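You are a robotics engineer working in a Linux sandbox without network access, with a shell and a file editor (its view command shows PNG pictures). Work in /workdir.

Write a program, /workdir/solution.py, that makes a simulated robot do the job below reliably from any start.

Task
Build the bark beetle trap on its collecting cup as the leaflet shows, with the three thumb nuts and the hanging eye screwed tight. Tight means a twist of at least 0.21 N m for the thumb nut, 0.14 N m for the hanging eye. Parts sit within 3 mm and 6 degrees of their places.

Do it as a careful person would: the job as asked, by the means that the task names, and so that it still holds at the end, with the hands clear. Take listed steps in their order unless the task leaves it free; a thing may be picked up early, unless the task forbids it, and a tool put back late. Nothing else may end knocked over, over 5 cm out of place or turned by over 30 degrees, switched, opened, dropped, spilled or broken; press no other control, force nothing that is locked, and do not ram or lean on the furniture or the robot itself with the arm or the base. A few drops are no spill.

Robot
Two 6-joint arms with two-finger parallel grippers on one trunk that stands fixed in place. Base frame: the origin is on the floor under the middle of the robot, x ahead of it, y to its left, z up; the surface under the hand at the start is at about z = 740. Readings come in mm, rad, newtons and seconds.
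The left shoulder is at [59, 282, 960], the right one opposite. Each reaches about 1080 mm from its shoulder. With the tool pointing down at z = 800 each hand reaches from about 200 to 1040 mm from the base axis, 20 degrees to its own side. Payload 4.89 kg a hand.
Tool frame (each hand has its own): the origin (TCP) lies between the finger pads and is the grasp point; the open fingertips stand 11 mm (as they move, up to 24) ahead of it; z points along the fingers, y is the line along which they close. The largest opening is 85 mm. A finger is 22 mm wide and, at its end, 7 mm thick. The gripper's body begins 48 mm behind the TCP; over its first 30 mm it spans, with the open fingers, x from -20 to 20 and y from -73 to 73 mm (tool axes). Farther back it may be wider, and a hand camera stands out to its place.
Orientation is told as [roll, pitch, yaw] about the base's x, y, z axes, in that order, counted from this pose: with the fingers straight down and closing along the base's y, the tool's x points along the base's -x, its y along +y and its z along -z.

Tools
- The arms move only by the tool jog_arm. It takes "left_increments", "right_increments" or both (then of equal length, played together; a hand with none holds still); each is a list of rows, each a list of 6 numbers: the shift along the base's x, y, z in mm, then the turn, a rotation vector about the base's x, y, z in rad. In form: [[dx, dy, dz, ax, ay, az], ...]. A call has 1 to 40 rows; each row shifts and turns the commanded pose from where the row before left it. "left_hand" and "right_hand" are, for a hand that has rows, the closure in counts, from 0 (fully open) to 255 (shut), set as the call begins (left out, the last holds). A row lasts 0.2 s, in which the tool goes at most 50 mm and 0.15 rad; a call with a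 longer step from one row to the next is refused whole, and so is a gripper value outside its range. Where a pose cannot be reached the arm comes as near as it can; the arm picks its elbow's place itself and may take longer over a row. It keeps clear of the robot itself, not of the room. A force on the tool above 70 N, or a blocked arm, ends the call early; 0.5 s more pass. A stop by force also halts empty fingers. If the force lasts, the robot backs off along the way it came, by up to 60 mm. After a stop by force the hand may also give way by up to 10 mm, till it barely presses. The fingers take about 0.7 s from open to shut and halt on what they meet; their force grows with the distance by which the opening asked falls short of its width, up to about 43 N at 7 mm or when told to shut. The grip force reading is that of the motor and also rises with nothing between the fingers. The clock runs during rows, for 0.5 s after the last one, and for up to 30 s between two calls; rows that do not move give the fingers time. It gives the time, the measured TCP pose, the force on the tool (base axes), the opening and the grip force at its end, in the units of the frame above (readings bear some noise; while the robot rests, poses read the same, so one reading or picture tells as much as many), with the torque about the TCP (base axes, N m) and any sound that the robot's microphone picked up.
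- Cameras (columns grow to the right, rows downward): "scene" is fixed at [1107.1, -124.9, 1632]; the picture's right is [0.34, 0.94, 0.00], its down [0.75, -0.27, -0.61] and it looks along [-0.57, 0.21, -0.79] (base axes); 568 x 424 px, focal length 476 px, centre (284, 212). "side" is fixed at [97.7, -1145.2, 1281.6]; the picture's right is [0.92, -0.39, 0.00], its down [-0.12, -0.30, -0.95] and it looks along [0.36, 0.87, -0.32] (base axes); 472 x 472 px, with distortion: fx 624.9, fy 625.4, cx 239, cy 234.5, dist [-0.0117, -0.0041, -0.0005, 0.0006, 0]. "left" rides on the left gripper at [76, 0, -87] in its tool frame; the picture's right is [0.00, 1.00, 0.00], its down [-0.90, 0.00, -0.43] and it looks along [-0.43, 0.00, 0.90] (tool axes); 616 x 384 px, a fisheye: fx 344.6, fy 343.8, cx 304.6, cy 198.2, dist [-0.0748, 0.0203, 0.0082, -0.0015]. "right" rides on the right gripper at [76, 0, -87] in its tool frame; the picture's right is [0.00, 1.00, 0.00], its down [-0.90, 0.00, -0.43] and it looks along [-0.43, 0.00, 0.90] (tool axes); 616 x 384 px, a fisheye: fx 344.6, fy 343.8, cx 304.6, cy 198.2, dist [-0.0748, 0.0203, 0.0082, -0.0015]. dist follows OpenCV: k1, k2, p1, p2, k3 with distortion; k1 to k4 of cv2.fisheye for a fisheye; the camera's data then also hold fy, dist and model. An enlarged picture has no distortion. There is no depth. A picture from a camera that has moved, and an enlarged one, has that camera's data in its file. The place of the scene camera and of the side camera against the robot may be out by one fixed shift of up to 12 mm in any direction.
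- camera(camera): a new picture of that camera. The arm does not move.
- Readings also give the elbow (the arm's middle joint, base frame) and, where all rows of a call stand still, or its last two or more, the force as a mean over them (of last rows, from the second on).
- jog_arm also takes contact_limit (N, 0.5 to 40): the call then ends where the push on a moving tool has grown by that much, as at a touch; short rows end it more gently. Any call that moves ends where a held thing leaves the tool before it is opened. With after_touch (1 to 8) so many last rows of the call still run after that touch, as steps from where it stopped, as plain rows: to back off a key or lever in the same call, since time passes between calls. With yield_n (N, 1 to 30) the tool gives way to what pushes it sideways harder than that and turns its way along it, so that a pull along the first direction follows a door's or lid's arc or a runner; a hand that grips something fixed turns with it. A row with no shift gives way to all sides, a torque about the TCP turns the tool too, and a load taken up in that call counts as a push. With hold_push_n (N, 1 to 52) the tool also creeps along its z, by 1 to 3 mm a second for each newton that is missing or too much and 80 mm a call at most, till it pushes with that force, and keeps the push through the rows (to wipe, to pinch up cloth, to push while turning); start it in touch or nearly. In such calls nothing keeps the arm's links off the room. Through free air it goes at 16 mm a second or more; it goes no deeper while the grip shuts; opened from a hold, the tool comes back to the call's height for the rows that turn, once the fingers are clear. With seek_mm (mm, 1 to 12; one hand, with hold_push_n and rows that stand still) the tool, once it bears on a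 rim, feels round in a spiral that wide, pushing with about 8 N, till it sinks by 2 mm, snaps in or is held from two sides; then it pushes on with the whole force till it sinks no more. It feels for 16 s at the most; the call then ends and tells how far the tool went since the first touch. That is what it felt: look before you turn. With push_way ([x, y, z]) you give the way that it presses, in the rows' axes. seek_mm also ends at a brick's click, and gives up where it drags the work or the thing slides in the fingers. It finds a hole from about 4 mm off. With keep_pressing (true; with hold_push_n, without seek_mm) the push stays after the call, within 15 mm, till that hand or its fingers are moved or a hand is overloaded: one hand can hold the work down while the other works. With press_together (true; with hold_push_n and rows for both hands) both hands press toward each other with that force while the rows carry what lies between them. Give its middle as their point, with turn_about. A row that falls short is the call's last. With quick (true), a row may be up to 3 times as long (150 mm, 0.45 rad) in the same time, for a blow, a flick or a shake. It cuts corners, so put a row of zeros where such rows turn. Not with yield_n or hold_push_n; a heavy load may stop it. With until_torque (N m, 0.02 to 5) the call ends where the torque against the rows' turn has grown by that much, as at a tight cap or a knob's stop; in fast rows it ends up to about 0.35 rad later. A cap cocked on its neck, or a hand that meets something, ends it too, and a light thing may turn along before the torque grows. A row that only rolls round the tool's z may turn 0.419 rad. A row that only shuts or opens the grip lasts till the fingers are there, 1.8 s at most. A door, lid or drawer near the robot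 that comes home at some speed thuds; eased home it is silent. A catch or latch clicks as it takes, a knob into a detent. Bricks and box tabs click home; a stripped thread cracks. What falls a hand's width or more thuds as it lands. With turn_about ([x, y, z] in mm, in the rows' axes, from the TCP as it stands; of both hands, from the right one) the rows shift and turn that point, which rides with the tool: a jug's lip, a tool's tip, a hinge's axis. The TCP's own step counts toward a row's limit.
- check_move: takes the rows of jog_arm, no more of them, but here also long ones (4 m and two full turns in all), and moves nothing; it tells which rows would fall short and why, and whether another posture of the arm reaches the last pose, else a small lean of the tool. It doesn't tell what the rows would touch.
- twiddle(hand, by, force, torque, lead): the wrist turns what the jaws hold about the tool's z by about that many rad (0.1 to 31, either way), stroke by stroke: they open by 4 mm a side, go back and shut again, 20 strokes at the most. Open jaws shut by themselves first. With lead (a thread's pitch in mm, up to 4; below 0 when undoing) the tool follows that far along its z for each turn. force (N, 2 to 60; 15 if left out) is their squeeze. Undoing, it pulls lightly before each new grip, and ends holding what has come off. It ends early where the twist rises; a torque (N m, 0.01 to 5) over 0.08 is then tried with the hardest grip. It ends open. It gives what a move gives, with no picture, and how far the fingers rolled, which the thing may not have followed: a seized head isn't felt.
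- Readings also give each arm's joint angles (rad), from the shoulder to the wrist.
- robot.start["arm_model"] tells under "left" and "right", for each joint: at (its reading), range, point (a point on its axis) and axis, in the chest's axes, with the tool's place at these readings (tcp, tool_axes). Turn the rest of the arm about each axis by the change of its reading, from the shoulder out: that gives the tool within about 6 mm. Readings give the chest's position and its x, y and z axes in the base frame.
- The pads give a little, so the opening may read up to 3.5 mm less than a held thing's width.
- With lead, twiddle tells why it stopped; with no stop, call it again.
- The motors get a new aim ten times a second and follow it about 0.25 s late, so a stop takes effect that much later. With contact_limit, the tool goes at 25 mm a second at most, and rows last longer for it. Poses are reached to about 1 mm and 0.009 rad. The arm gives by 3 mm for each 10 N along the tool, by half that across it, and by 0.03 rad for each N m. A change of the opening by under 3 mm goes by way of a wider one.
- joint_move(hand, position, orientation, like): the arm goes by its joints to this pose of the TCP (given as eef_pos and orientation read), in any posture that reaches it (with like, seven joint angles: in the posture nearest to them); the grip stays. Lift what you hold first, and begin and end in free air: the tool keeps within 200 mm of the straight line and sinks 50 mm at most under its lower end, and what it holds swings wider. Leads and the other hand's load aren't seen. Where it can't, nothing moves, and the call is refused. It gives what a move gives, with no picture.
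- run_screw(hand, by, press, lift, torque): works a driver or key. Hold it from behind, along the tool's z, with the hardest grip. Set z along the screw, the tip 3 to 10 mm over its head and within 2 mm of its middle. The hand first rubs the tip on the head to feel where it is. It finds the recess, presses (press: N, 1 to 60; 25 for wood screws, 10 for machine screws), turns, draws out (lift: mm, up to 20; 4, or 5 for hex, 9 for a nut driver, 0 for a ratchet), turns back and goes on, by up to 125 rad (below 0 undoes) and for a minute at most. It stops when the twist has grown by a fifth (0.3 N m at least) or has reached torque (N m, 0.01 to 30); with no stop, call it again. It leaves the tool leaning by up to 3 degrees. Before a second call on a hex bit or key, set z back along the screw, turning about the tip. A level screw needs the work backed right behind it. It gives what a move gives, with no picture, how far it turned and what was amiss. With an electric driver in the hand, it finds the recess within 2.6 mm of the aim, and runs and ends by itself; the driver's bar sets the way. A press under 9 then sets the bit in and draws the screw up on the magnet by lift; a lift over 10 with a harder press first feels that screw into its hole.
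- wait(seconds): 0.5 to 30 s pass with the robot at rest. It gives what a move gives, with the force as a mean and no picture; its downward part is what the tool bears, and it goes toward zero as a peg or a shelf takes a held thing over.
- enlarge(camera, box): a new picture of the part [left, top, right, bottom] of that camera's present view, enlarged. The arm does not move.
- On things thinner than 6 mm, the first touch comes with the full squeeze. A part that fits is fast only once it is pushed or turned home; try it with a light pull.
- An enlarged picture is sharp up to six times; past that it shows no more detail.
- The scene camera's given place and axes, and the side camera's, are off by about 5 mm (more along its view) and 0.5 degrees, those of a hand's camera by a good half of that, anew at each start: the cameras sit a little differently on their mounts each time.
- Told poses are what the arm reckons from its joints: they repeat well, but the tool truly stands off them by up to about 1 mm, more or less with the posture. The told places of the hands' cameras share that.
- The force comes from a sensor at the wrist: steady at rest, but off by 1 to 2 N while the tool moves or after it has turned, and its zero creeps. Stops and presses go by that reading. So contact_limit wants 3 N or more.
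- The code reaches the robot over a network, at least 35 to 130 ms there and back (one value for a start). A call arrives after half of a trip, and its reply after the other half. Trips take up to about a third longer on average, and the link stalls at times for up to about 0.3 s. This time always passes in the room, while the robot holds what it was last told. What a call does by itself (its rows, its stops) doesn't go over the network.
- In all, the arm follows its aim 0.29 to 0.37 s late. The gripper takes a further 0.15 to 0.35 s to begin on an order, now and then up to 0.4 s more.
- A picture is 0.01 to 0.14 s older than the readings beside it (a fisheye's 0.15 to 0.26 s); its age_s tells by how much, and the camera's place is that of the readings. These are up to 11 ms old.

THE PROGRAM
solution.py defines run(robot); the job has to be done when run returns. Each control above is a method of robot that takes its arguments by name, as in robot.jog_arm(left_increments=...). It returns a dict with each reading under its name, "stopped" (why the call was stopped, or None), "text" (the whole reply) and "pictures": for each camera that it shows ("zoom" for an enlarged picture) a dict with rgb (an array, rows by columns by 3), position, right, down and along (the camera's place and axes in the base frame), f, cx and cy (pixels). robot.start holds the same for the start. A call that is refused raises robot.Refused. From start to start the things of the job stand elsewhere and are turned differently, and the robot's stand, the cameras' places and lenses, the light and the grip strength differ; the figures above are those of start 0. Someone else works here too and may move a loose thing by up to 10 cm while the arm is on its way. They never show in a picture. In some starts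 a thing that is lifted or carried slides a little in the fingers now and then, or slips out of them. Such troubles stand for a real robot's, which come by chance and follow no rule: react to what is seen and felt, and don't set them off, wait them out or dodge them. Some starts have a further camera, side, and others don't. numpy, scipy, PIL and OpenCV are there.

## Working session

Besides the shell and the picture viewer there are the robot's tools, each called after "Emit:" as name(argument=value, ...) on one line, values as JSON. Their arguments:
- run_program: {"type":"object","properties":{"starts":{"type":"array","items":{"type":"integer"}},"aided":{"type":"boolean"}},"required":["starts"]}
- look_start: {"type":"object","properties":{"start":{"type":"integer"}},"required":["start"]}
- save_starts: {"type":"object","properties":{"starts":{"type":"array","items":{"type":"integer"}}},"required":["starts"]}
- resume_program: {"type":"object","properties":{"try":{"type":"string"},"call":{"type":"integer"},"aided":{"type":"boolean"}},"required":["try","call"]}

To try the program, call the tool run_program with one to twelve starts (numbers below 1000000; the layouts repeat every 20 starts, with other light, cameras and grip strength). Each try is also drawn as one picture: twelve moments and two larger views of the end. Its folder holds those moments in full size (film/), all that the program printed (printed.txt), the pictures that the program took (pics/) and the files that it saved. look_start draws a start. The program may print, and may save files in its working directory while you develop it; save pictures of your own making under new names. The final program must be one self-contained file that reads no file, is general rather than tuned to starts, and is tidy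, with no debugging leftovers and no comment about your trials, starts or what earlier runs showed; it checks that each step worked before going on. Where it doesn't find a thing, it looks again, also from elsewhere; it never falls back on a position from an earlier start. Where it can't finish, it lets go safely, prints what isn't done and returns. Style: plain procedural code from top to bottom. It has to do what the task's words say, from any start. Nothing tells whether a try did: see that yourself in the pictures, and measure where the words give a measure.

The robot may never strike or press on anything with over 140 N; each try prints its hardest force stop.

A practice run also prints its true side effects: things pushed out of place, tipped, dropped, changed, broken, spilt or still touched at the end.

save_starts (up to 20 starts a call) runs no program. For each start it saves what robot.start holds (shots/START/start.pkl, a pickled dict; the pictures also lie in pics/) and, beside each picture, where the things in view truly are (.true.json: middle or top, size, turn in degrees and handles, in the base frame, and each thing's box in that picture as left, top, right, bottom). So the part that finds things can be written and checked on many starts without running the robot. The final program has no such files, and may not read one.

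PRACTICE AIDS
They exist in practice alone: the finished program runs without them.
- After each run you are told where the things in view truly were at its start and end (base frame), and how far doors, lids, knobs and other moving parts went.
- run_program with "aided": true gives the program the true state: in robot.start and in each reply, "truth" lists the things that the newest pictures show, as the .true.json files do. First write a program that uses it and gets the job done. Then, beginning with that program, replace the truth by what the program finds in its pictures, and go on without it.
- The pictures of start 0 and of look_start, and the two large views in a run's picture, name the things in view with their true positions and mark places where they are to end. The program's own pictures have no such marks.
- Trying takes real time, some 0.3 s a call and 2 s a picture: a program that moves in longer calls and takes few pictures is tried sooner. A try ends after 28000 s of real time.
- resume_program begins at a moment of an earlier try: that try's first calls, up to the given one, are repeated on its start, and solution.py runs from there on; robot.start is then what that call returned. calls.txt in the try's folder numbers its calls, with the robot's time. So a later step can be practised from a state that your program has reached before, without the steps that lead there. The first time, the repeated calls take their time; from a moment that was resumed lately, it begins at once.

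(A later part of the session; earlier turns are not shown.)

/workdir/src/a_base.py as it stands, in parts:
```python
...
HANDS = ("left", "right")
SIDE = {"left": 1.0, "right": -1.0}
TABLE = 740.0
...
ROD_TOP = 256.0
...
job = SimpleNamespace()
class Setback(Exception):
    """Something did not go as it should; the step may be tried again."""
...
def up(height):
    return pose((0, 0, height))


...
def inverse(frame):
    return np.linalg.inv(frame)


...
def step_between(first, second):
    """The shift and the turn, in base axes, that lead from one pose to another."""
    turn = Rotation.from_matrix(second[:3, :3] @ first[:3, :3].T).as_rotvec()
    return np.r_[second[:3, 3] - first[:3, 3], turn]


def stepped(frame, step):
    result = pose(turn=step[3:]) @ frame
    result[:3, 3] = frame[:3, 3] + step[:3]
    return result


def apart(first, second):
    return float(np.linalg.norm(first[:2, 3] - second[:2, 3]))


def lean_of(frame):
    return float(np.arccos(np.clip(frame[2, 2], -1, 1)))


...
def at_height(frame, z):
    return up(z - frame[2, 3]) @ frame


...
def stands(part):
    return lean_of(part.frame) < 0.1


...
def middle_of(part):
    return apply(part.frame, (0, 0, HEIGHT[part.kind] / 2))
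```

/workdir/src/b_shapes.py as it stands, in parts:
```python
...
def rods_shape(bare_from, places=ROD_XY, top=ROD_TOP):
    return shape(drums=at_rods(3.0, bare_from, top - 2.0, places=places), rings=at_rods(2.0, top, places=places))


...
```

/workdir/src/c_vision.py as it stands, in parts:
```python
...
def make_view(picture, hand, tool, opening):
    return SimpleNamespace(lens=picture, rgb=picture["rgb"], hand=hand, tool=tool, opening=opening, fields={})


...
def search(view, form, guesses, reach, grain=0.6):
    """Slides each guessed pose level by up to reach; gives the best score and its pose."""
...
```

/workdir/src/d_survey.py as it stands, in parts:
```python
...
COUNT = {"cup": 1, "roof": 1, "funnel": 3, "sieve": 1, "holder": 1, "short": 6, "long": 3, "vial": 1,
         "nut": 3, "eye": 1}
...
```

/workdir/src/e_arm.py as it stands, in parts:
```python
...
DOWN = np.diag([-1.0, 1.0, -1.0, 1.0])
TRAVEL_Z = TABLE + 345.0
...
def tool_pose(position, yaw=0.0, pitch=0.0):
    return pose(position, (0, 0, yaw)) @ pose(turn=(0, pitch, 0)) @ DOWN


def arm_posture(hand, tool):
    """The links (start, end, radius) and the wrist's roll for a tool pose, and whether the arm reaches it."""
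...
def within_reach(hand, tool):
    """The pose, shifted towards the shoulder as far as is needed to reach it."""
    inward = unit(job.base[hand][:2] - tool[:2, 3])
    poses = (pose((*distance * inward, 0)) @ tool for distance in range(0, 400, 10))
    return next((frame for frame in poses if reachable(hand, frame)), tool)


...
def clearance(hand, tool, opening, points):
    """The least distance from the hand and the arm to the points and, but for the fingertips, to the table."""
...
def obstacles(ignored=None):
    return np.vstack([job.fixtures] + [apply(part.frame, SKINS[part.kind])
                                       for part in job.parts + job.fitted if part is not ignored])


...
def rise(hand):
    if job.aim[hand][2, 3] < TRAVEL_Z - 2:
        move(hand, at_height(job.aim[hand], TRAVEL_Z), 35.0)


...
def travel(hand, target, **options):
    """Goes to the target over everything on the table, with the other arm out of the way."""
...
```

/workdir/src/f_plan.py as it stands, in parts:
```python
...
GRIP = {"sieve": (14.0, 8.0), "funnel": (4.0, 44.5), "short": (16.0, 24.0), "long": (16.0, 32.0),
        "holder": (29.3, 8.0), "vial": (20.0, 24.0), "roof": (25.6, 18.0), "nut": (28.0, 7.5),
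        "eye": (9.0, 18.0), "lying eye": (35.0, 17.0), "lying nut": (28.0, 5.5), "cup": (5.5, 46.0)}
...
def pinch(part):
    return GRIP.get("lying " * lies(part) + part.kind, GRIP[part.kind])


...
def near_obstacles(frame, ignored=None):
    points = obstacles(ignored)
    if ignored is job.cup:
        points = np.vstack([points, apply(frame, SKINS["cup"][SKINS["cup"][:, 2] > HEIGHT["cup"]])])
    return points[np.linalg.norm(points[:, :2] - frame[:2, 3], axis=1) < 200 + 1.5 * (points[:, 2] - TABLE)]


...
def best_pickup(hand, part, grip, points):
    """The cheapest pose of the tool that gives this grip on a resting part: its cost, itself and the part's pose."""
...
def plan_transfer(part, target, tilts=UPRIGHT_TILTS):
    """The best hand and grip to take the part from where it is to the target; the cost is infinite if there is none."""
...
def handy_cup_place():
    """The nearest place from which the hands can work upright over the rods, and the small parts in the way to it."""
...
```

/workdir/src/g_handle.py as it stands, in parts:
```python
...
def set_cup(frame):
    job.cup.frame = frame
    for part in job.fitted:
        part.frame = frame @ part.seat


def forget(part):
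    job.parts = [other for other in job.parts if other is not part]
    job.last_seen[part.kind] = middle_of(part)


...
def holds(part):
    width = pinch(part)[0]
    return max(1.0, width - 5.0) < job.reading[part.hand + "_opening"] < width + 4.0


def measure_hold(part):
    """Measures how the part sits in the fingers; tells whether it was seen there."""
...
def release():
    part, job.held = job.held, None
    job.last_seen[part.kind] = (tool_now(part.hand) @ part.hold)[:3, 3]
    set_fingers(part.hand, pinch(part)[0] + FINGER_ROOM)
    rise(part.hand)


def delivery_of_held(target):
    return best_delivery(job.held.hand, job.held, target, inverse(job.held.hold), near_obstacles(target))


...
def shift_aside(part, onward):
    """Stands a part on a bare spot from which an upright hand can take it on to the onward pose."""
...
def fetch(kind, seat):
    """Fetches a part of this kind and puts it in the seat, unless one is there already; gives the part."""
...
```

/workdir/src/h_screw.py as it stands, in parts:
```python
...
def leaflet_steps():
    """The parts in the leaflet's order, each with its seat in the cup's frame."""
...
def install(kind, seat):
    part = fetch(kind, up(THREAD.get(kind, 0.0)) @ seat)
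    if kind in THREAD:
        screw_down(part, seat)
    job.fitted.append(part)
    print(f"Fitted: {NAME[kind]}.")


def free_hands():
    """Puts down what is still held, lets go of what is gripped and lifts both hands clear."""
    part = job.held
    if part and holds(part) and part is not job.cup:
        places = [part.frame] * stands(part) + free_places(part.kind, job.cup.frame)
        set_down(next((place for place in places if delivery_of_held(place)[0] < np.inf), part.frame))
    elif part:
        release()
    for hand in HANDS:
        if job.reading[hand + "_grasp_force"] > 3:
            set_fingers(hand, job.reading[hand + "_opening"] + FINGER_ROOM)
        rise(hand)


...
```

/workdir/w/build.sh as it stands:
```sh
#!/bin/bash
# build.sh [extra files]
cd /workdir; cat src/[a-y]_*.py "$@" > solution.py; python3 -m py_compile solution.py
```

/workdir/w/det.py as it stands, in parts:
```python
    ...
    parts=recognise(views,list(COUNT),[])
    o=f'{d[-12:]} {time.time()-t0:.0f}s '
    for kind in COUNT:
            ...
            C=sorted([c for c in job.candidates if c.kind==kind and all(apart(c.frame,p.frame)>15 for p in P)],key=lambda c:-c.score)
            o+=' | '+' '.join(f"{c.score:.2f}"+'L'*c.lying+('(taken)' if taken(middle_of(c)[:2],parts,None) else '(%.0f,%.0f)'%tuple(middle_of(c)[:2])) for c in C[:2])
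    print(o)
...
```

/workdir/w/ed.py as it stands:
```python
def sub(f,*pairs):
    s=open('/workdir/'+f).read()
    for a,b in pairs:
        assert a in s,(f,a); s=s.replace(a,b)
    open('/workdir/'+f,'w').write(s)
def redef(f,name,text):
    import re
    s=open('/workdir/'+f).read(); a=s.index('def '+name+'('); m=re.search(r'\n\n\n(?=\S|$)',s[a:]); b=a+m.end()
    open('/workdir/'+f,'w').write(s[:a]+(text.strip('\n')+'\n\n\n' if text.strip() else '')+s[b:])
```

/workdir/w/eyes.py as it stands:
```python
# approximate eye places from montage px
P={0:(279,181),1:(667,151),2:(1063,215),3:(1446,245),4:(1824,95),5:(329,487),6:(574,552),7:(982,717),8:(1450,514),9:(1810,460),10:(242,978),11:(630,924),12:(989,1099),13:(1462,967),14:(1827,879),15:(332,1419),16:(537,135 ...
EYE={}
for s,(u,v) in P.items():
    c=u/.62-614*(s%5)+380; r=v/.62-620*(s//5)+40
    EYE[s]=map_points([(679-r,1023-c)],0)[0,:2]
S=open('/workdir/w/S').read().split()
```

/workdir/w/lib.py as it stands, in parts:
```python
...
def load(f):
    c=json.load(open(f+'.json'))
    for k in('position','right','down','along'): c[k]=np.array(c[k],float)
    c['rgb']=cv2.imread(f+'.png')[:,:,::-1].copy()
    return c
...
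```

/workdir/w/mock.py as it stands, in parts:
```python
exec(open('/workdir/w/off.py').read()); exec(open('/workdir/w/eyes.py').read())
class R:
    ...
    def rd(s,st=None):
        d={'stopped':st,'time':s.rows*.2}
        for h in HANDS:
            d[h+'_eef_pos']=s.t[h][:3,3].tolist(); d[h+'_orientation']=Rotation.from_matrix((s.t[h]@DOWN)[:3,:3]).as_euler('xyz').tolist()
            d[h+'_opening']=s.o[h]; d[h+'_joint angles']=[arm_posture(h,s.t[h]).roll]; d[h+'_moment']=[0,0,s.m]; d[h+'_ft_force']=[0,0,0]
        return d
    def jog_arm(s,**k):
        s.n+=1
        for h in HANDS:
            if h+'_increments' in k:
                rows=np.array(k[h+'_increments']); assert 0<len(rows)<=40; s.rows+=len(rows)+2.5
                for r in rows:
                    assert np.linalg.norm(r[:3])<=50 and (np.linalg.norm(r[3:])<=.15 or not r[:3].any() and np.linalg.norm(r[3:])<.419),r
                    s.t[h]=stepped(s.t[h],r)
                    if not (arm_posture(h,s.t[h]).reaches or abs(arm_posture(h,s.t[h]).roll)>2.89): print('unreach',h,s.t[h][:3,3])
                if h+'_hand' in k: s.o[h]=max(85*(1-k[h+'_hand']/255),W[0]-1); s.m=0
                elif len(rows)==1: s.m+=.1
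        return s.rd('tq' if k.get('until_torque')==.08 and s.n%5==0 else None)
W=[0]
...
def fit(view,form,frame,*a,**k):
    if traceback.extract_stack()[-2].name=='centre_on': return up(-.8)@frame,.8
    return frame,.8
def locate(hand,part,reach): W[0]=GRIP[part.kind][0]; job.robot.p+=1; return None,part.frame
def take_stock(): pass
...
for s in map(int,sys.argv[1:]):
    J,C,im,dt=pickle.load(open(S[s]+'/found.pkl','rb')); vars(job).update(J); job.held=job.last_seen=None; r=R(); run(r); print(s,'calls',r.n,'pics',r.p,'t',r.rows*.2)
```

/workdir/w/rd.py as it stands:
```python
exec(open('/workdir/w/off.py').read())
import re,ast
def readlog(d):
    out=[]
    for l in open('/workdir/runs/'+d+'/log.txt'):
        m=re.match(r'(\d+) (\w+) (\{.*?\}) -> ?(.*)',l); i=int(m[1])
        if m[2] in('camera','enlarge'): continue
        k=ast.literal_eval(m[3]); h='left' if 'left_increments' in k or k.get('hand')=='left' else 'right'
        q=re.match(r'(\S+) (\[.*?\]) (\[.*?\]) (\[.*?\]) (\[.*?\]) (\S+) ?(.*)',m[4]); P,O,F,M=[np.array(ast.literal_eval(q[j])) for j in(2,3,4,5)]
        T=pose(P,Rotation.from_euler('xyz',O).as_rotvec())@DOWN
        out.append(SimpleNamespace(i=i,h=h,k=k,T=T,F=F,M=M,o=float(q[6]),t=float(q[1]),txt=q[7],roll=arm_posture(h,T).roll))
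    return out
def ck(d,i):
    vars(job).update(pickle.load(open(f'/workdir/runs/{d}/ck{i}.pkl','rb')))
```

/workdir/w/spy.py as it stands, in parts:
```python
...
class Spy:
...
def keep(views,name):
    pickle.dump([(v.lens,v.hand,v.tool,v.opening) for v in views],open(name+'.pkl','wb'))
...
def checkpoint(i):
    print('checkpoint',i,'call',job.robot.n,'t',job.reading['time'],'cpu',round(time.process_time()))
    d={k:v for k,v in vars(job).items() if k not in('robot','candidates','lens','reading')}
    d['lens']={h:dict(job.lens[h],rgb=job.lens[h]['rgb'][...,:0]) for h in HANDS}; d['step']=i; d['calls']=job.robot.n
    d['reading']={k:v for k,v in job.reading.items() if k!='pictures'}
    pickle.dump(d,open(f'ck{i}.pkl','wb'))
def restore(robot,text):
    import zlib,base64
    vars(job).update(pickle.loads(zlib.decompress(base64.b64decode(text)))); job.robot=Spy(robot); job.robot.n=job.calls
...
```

```bash
cd /workdir; cat > /tmp/p.py <<'E'
import sys; sys.path.insert(0,'/workdir/w')
from ed import sub, redef
sub('src/h_screw.py',('if part and holds(part) and part is not job.cup:','if part and part is not job.cup and job.reading[part.hand + "_opening"] > 1.0:'))
sub('w/mock.py',("[arm_posture(h,s.t[h]).roll]","[-SIDE[h]*arm_posture(h,s.t[h]).roll]; d[h+'_grasp_force']=0"),("job.held=job.last_seen=None","job.held=None; job.last_seen={}; job.drift={h:[0,0,.03,0] for h in HANDS}"),
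 ("k.get('until_torque')==.08","k.get('until_torque')"),("def locate(hand,part,reach): W[0]=GRIP[part.kind][0]","def search(v,f,g,r): return .8,g[0]\ndef locate(hand,part,reach): W[0]=pinch(part)[0]"))
E
python3 /tmp/p.py
cat > w/plan.py <<'E'
exec(open('/workdir/w/off.py').read()); exec(open('/workdir/w/eyes.py').read())
O=[]
def grasp(plan):
    p=plan.part; c,tool,_=best_pickup(plan.hand,p,plan.grip,near_obstacles(p.frame,p)); p.hand=plan.hand; p.hold=inverse(plan.grip); forget(p); job.held=p
    t=lean_of(plan.grip@DOWN)
    O.append(p.kind[:2]+('L' if plan.hand=='left' else '')+(f'~{t:.2f}' if t>.01 else '')+(f'[{c:.1f}]' if c>1.2 else ''))
def set_down(place):
    p=job.held; p.frame=place; job.parts.append(p); job.held=None; O[-1]+='>(%.0f,%.0f)'%tuple(place[:2,3])
def put(seat):
    p=job.held; c,f,h=delivery_of_held(job.cup.frame@seat); p.seat=inverse(job.cup.frame)@f; p.frame=f; job.held=None
    O[-1]+=(f'^{h}' if h else '')+(f'({c-.02*h:.1f})' if c-.02*h>1.2 else ''); return p
def find_trap(h): pass
def look_for(k): pass
def screw_down(p,s): pass
def bring_cup_near():
    place,way=handy_cup_place()
    if apart(place,job.cup.frame)>5:
        for p in way: shift_aside(p,place@up(ROD_TOP+20))
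        pl=plan_transfer(job.cup,place,[0.0])
        if pl.cost==np.inf: O.append('NOCUP'); return
        grasp(pl); O[-1]+='(%.0f,%.0f)'%tuple(job.cup.frame[:2,3]); set_down(place)
_print=print
def print(*a,**k):
    if not str(a[0]).startswith('Fitted'): _print(*a,**k)
def loadj(s):
    J,C,im,dt=pickle.load(open(S[s]+'/found.pkl','rb')); vars(job).update(J); O.clear(); job.last_seen={}
    job.aim={h:tool_pose((470,SIDE[h]*500,1100)) for h in HANDS}
for s in map(int,sys.argv[1:]):
    loadj(s); t0=time.time()
    try:
        for kind,seat in leaflet_steps(): install(kind,seat)
    except Setback as e: O.append('FAIL '+str(e))
    print(s,f'{time.time()-t0:.0f}s',' '.join(O).replace('0.','.'),flush=True)
E
(python3 w/plan.py 0 1 2 3 4 5 6 7 8 9 > /tmp/a.txt 2>&1 &  python3 w/plan.py 10 11 12 13 14 15 16 17 18 19 > /tmp/b.txt 2>&1; wait); cat /tmp/a.txt /tmp/b.txt
python3 - <<'E'
exec(open('/workdir/w/rd.py').read())
for i in range(8):
    ck('022_start40',i); print([(job.reading[h+'_opening'],job.reading[h+'_grasp_force']) for h in HANDS],end=' ')
for f in glob.glob('runs/022_start40/fit7[89]*measure_trap*'):
    a,form,frame,freedom,screens,pivot,job.mount,r=pickle.load(open(f,'rb'))
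    q=fit(make_view(*a),rods_shape(220,[(0,0)],280),frame,freedom,screens,near=True); print(q[1],(q[0]-frame)[:3,3],q[0][:3,3])
E
```

```text
0 12s si^16 fuL(1.4) sh~.15^76 sh^76 sh^76 fuL^24 sh^32 sh^32 sh^32 fuL ho vi loL[1.9] lo lo roL nu nu nu ey
1 14s si^16 fuL(1.4) shL^76 sh^76 sh^76 fuL^24 sh^32 sh^32 sh^32 fuL ho vi~.15 lo lo lo roL nu nu nuL~.30>(540,160) nuL ey[1.8]
2 10s sh>(740,-200) cuL[1.6](751,58)>(661,48) si^16 fuL(1.4) shL~.15^76 sh^76 sh^76 fuL^24 sh^32 sh^32 sh^32 fuL ho vi lo~.30 lo~.15 lo roL nu nu nu[4.0] ey
3 12s si^20 fuL(1.4) sh^76 sh^76 sh^76 fuL^24 sh^32 sh^32 sh^32 fuL ho vi loL~.15[1.4] lo lo nu~.15>(370,30) roL nuL nu nu ey
4 12s shL>(570,140) sh>(810,-110) cuL[1.7](792,50)>(692,30) si^28 fuL(1.4) shL^76 sh^76 sh^76 fuL^24 shL~.45 sh^32 sh^32 fuL ho vi lo~.45 lo~.15 lo roL nu nu nu ey
5 14s si^28 fuL(1.4) shL~.15^76 shL^76 sh^76 fuL^24 sh^32 sh^32 sh~1.00 fuL ho vi loL~.30 lo lo roL nu nu~.30[1.5]>(520,80) nuL nuL~.30>(520,-10) nu ey
6 12s si^16 fuL(1.4) sh^76 sh^76 sh^76 fuL^24 sh^32 sh^32 sh^32 fuL ho viL lo lo lo roL nu nu[1.3] nu ey
7 14s si^28 fuL(1.4) shL~.15^76 sh^76 sh^76 fuL^24 sh^32 sh^32 sh^32 fuL ho vi lo loL lo roL nu nu nu ey
8 13s si^28 fuL(1.4) shL^76 shL^76 sh^76 fuL^24 sh^32 sh^32 sh^32 fuL ho vi lo~.15[2.3] lo lo roL nu nu[1.4] nu ey
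9 18s cu[1.6](717,66)>(697,26) si^28 fuL(1.4) sh^76 shL~.15^76 sh~.30^76 fuL^24 sh~.30[1.5]^32 sh^32 sh^32 fuL ho vi loL~.15 loL~.30 lo roL nu nu nu ey[5.0]
10 20s si^16 fuL(1.4) shL^76 sh~.15^76 sh^76 fuL^24 sh^32 sh^32 sh^32 fuL ho vi lo lo lo roL nu nu nu ey
11 17s si^16 fuL(1.4) sh^76 sh^76 sh^76 fuL^24 sh^32 sh^32 sh^32 fuL ho vi loL~.30 loL lo roL nu nu nu ey
12 11s si^16 fuL(1.4) sh^76 sh^76 sh^76 fuL^24 sh^32 sh^32 sh^32 fuL ho vi loL[1.4] lo lo roL nuL nu nu ey
13 18s si^16 fuL(1.4) sh^76 sh~.15^76 sh^76 fuL^24 sh^32 sh^32 sh^32 fuL ho vi lo~.15 lo lo roL nu nu nu ey
14 14s cuL[1.6](649,71)>(639,71) si^16 fuL(1.4) sh^76 sh~.15^76 sh^76 fuL^24 shL~.30^32 sh^32 sh^32 fuL ho vi lo~.15 loL~.15 lo roL nu nu nu ey
15 14s si^24 fuL(1.4) shL^76 sh^76 sh^76 fuL^24 sh^32 sh^32 sh^32 fuL ho vi lo loL lo roL nu nu nu ey
16 14s si^16 fuL(1.4) sh^76 sh^76 sh^76 fuL^24 sh^32 sh^32 sh^32 fuL ho vi lo lo lo~.80 roL nu nu nu ey[1.9]
17 14s si^28 fuL(1.4) shL^76 sh^76 shL^76 fuL^24 sh^32 sh^32 sh~1.00 fuL ho vi lo~.15 lo lo roL nu nu nuL~.15>(500,230) nuL ey
18 15s cu[1.6](659,54)>(649,44) si^16 fuL(1.4) sh^76 sh^76 shL^76 fuL^24 sh^32 sh^32 sh^32 fuL ho vi lo lo lo roL nu nu nu ey
19 14s si^16 fuL(1.4) sh^76 sh^76 sh^76 fuL^24 sh^32 sh^32 sh^32 fuL ho viL lo lo lo roL nu nu nu ey
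[(85.3, 0.0), (85.3, 0.0)] [(85.3, 0.0), (25.8, 0.0)] [(16.0, 0.1), (25.8, 0.1)] [(16.0, 0.0), (27.9, 0.0)] [(16.0, 0.0), (27.9, 0.0)] [(16.0, 0.1), (28.6, 0.1)] [(16.0, 0.1), (28.6, 0.0)] [(16.0, 0.1), (27.9, 0.1)] 0.9420289855072463 [-0.22  0.25  0.  ] [575.45  88.04 738.57]
1.0 [-0.22  0.36  0.  ] [576.68 102.84 738.71]
```

```bash
cd /workdir; cat > w/full.py <<'E'
CK=None
_begin,_install,_stock,_steps,_screw,_persist,_survey,_recognise=begin,install,take_stock,leaflet_steps,screw_down,persist,survey_views,recognise
_print=print; T0=time.time()
def print(*a,**k):
    if 'file' in k: return _print(*a,**k)
    with open('trace.txt','a') as f: _print(*a,*([] if a[0]==' ' else ['call',job.robot.n]),file=f)
    if a[0].startswith(('Setback','Not','The')): _print(job.robot.n,*[str(x)[:110] for x in a])
def begin(robot):
    restore(robot,CK) if CK else _begin(Spy(robot))
def take_stock():
    if not CK: _stock(); print('drift',job.drift)
def install(kind,seat):
    print('install',kind,'real',round(time.time()-T0)); _install(kind,seat)
NSTEP=[0]
def persist(action,*a):
    if action is install:
        NSTEP[0]+=1
        if NSTEP[0]<=len(job.fitted): return
        checkpoint(len(job.fitted))
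    return _persist(action,*a)
def recognise(views,kinds):
    keep(views,f'views{job.robot.n:03d}'); old=list(job.parts); checkpoint(f'r{job.robot.n:03d}'); _recognise(views,kinds)
    print('found',*[f'{p.kind}{f"~{lean_of(p.frame):.2f}"*(not stands(p))}({middle_of(p)[0]:.0f},{middle_of(p)[1]:.0f}){p.score:.2f}' for p in job.parts if not any(p is o for o in old)])
E
cat > w/drop.py <<'E'
_put,_pt=put,plan_transfer
D=SimpleNamespace(left=0,old=[],out=[])
def plan_transfer(part,*a):
    return SimpleNamespace(cost=np.inf) if any(o.kind==part.kind and apart(o.frame,part.frame)<6 for o in D.old) else _pt(part,*a)
_sa=shift_aside
def shift_aside(part,onward):
    new=[p for p in job.parts if p.kind==part.kind and not any(apart(o.frame,p.frame)<6 for o in D.old)]
    return _sa(new[0] if D.old and new else part,onward)
_grasp=grasp
def grasp(plan):
    _grasp(plan); D.out.append(f'g{lean_of(plan.part.frame):.2f}')
def put(seat):
    p=job.held; h=p.hand
    if not D.left:
        if p.kind=='funnel': return _put(seat)
        free_hands(); return p
    rise(h); ok=measure_hold(p)
    D.left-=1; D.old=[o for o in job.parts if o.kind==p.kind]
    tilt=RNG.uniform(.3,.7)*(D.left%2==0); a=RNG.uniform(0,6.28); share=RNG.choice([0,0,.35]); z=TRAVEL_Z-RNG.uniform(0,170)*(share==0)
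    t=stepped(at_height(job.aim[h],TRAVEL_Z),np.r_[share*(job.cup.frame-job.aim[h])[:2,3],0,tilt*np.cos(a),tilt*np.sin(a),0])
    t=within_reach(h,t)
    while z<TRAVEL_Z and clearance(h,at_height(t,z),60,obstacles())<40: z+=20
    travel(h,at_height(t,z)); D.out.append(f'drop@{job.robot.n}(z{z-TABLE:.0f},t{tilt:.1f},s{share})'); print('drop',p.kind,D.out[-1])
    release(); raise Setback('X')
_p2=print
def print(*a,**k):
    if 'file' not in k and a[0].startswith('Setback'):
        if 'X' not in a[0]: D.out.append(f'<{job.robot.n} {a[0][13:60]}>')
        a=('s'+a[0],)
    _p2(*a,**k)
def run(robot):
    global RNG
    begin(robot); RNG=np.random.default_rng(int(robot.start['pictures']['scene']['rgb'].sum()))
    persist(take_stock); look_for(COUNT)
    c=job.cup.frame.copy(); persist(bring_cup_near); _print('cup',step_between(c,job.cup.frame),*D.out)
    for kind,n in (('funnel',3),('eye',2),('nut',2),(RNG.choice(['vial','long','short']),1),(RNG.choice(['sieve','holder','roof']),1)):
        D.left,D.old,D.out=n,[],[]; seat=next(s for k,s in _steps() if k==kind); checkpoint(kind)
        for i in range(n+3):
            try:
                free_hands(); p=fetch(kind,seat); D.out.append('OK')
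                if kind=='funnel':
                    job.fitted.append(p); c=job.cup.frame.copy(); a=RNG.uniform(0,6.28); set_cup(stepped(c,np.array([95*np.cos(a),95*np.sin(a),0,0,0,.4])))
                    try: find_trap('right'); D.out.append(str(step_between(c,job.cup.frame)))
                    except Setback: D.out.append('trap lost'); set_cup(c); job.parts.append(job.cup)
                break
            except (Setback,robot.Refused) as e:
                print(f'Setback: {e}')
                if 'to be seen' in str(e): break
        _print(kind,*D.out)
    persist(withdraw)
E
cat > w/stress.py <<'E'
import sys; A=sys.argv[1:]; sys.argv[1:]=[]
exec(open('/workdir/w/plan.py').read())
for seed in map(int,A):
  for s in range(20):
    loadj(s); R=np.random.default_rng(seed*100+s)
    for p in job.parts: p.frame=stepped(p.frame,np.r_[R.normal(0,1.5,2),0,0,0,R.normal(0,.08 if p.kind=='eye' else .02)])
    job.fixtures=job.fixtures.copy(); job.fixtures[-18*31:,0]+=R.normal(0,5); job.fixtures[:-18*31,:2]+=R.normal(0,2,2)
    try:
        for kind,seat in leaflet_steps(): install(kind,seat)
    except Setback as e: O.append('FAIL '+str(e))
    import re
    print(seed,s,*[o for o in O if 'FAIL' in o or 'NOCUP' in o or re.search(r'[\[(][3-9]\.',o)],flush=True)
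E
python3 w/mock.py 2 5 17 2>&1 | grep -v Fitted; bash w/build.sh w/spy.py w/full.py w/drop.py; (nice -n 19 python3 w/stress.py 1 2 3 > /tmp/stress.txt 2>&1 &); df -h /workdir | tail -1
```

```text
The thumb nut is tight at 0.39 N m.
The thumb nut is tight at 0.39 N m.
The thumb nut is tight at 0.39 N m.
The hanging eye is tight at 0.30 N m.
The trap is built.
2 calls 419 pics 123 t 852.9000000000001
The thumb nut is tight at 0.39 N m.
The thumb nut is tight at 0.39 N m.
The thumb nut is tight at 0.39 N m.
The hanging eye is tight at 0.30 N m.
The trap is built.
5 calls 424 pics 123 t 859.2
The thumb nut is tight at 0.39 N m.
The thumb nut is tight at 0.39 N m.
The thumb nut is tight at 0.39 N m.
Setback: the hanging eye does not run down its thread.
The hanging eye is tight at 0.30 N m.
The trap is built.
17 calls 529 pics 148 t 1035.7
/dev/vda        252G  6.0G   76G   8% /
```

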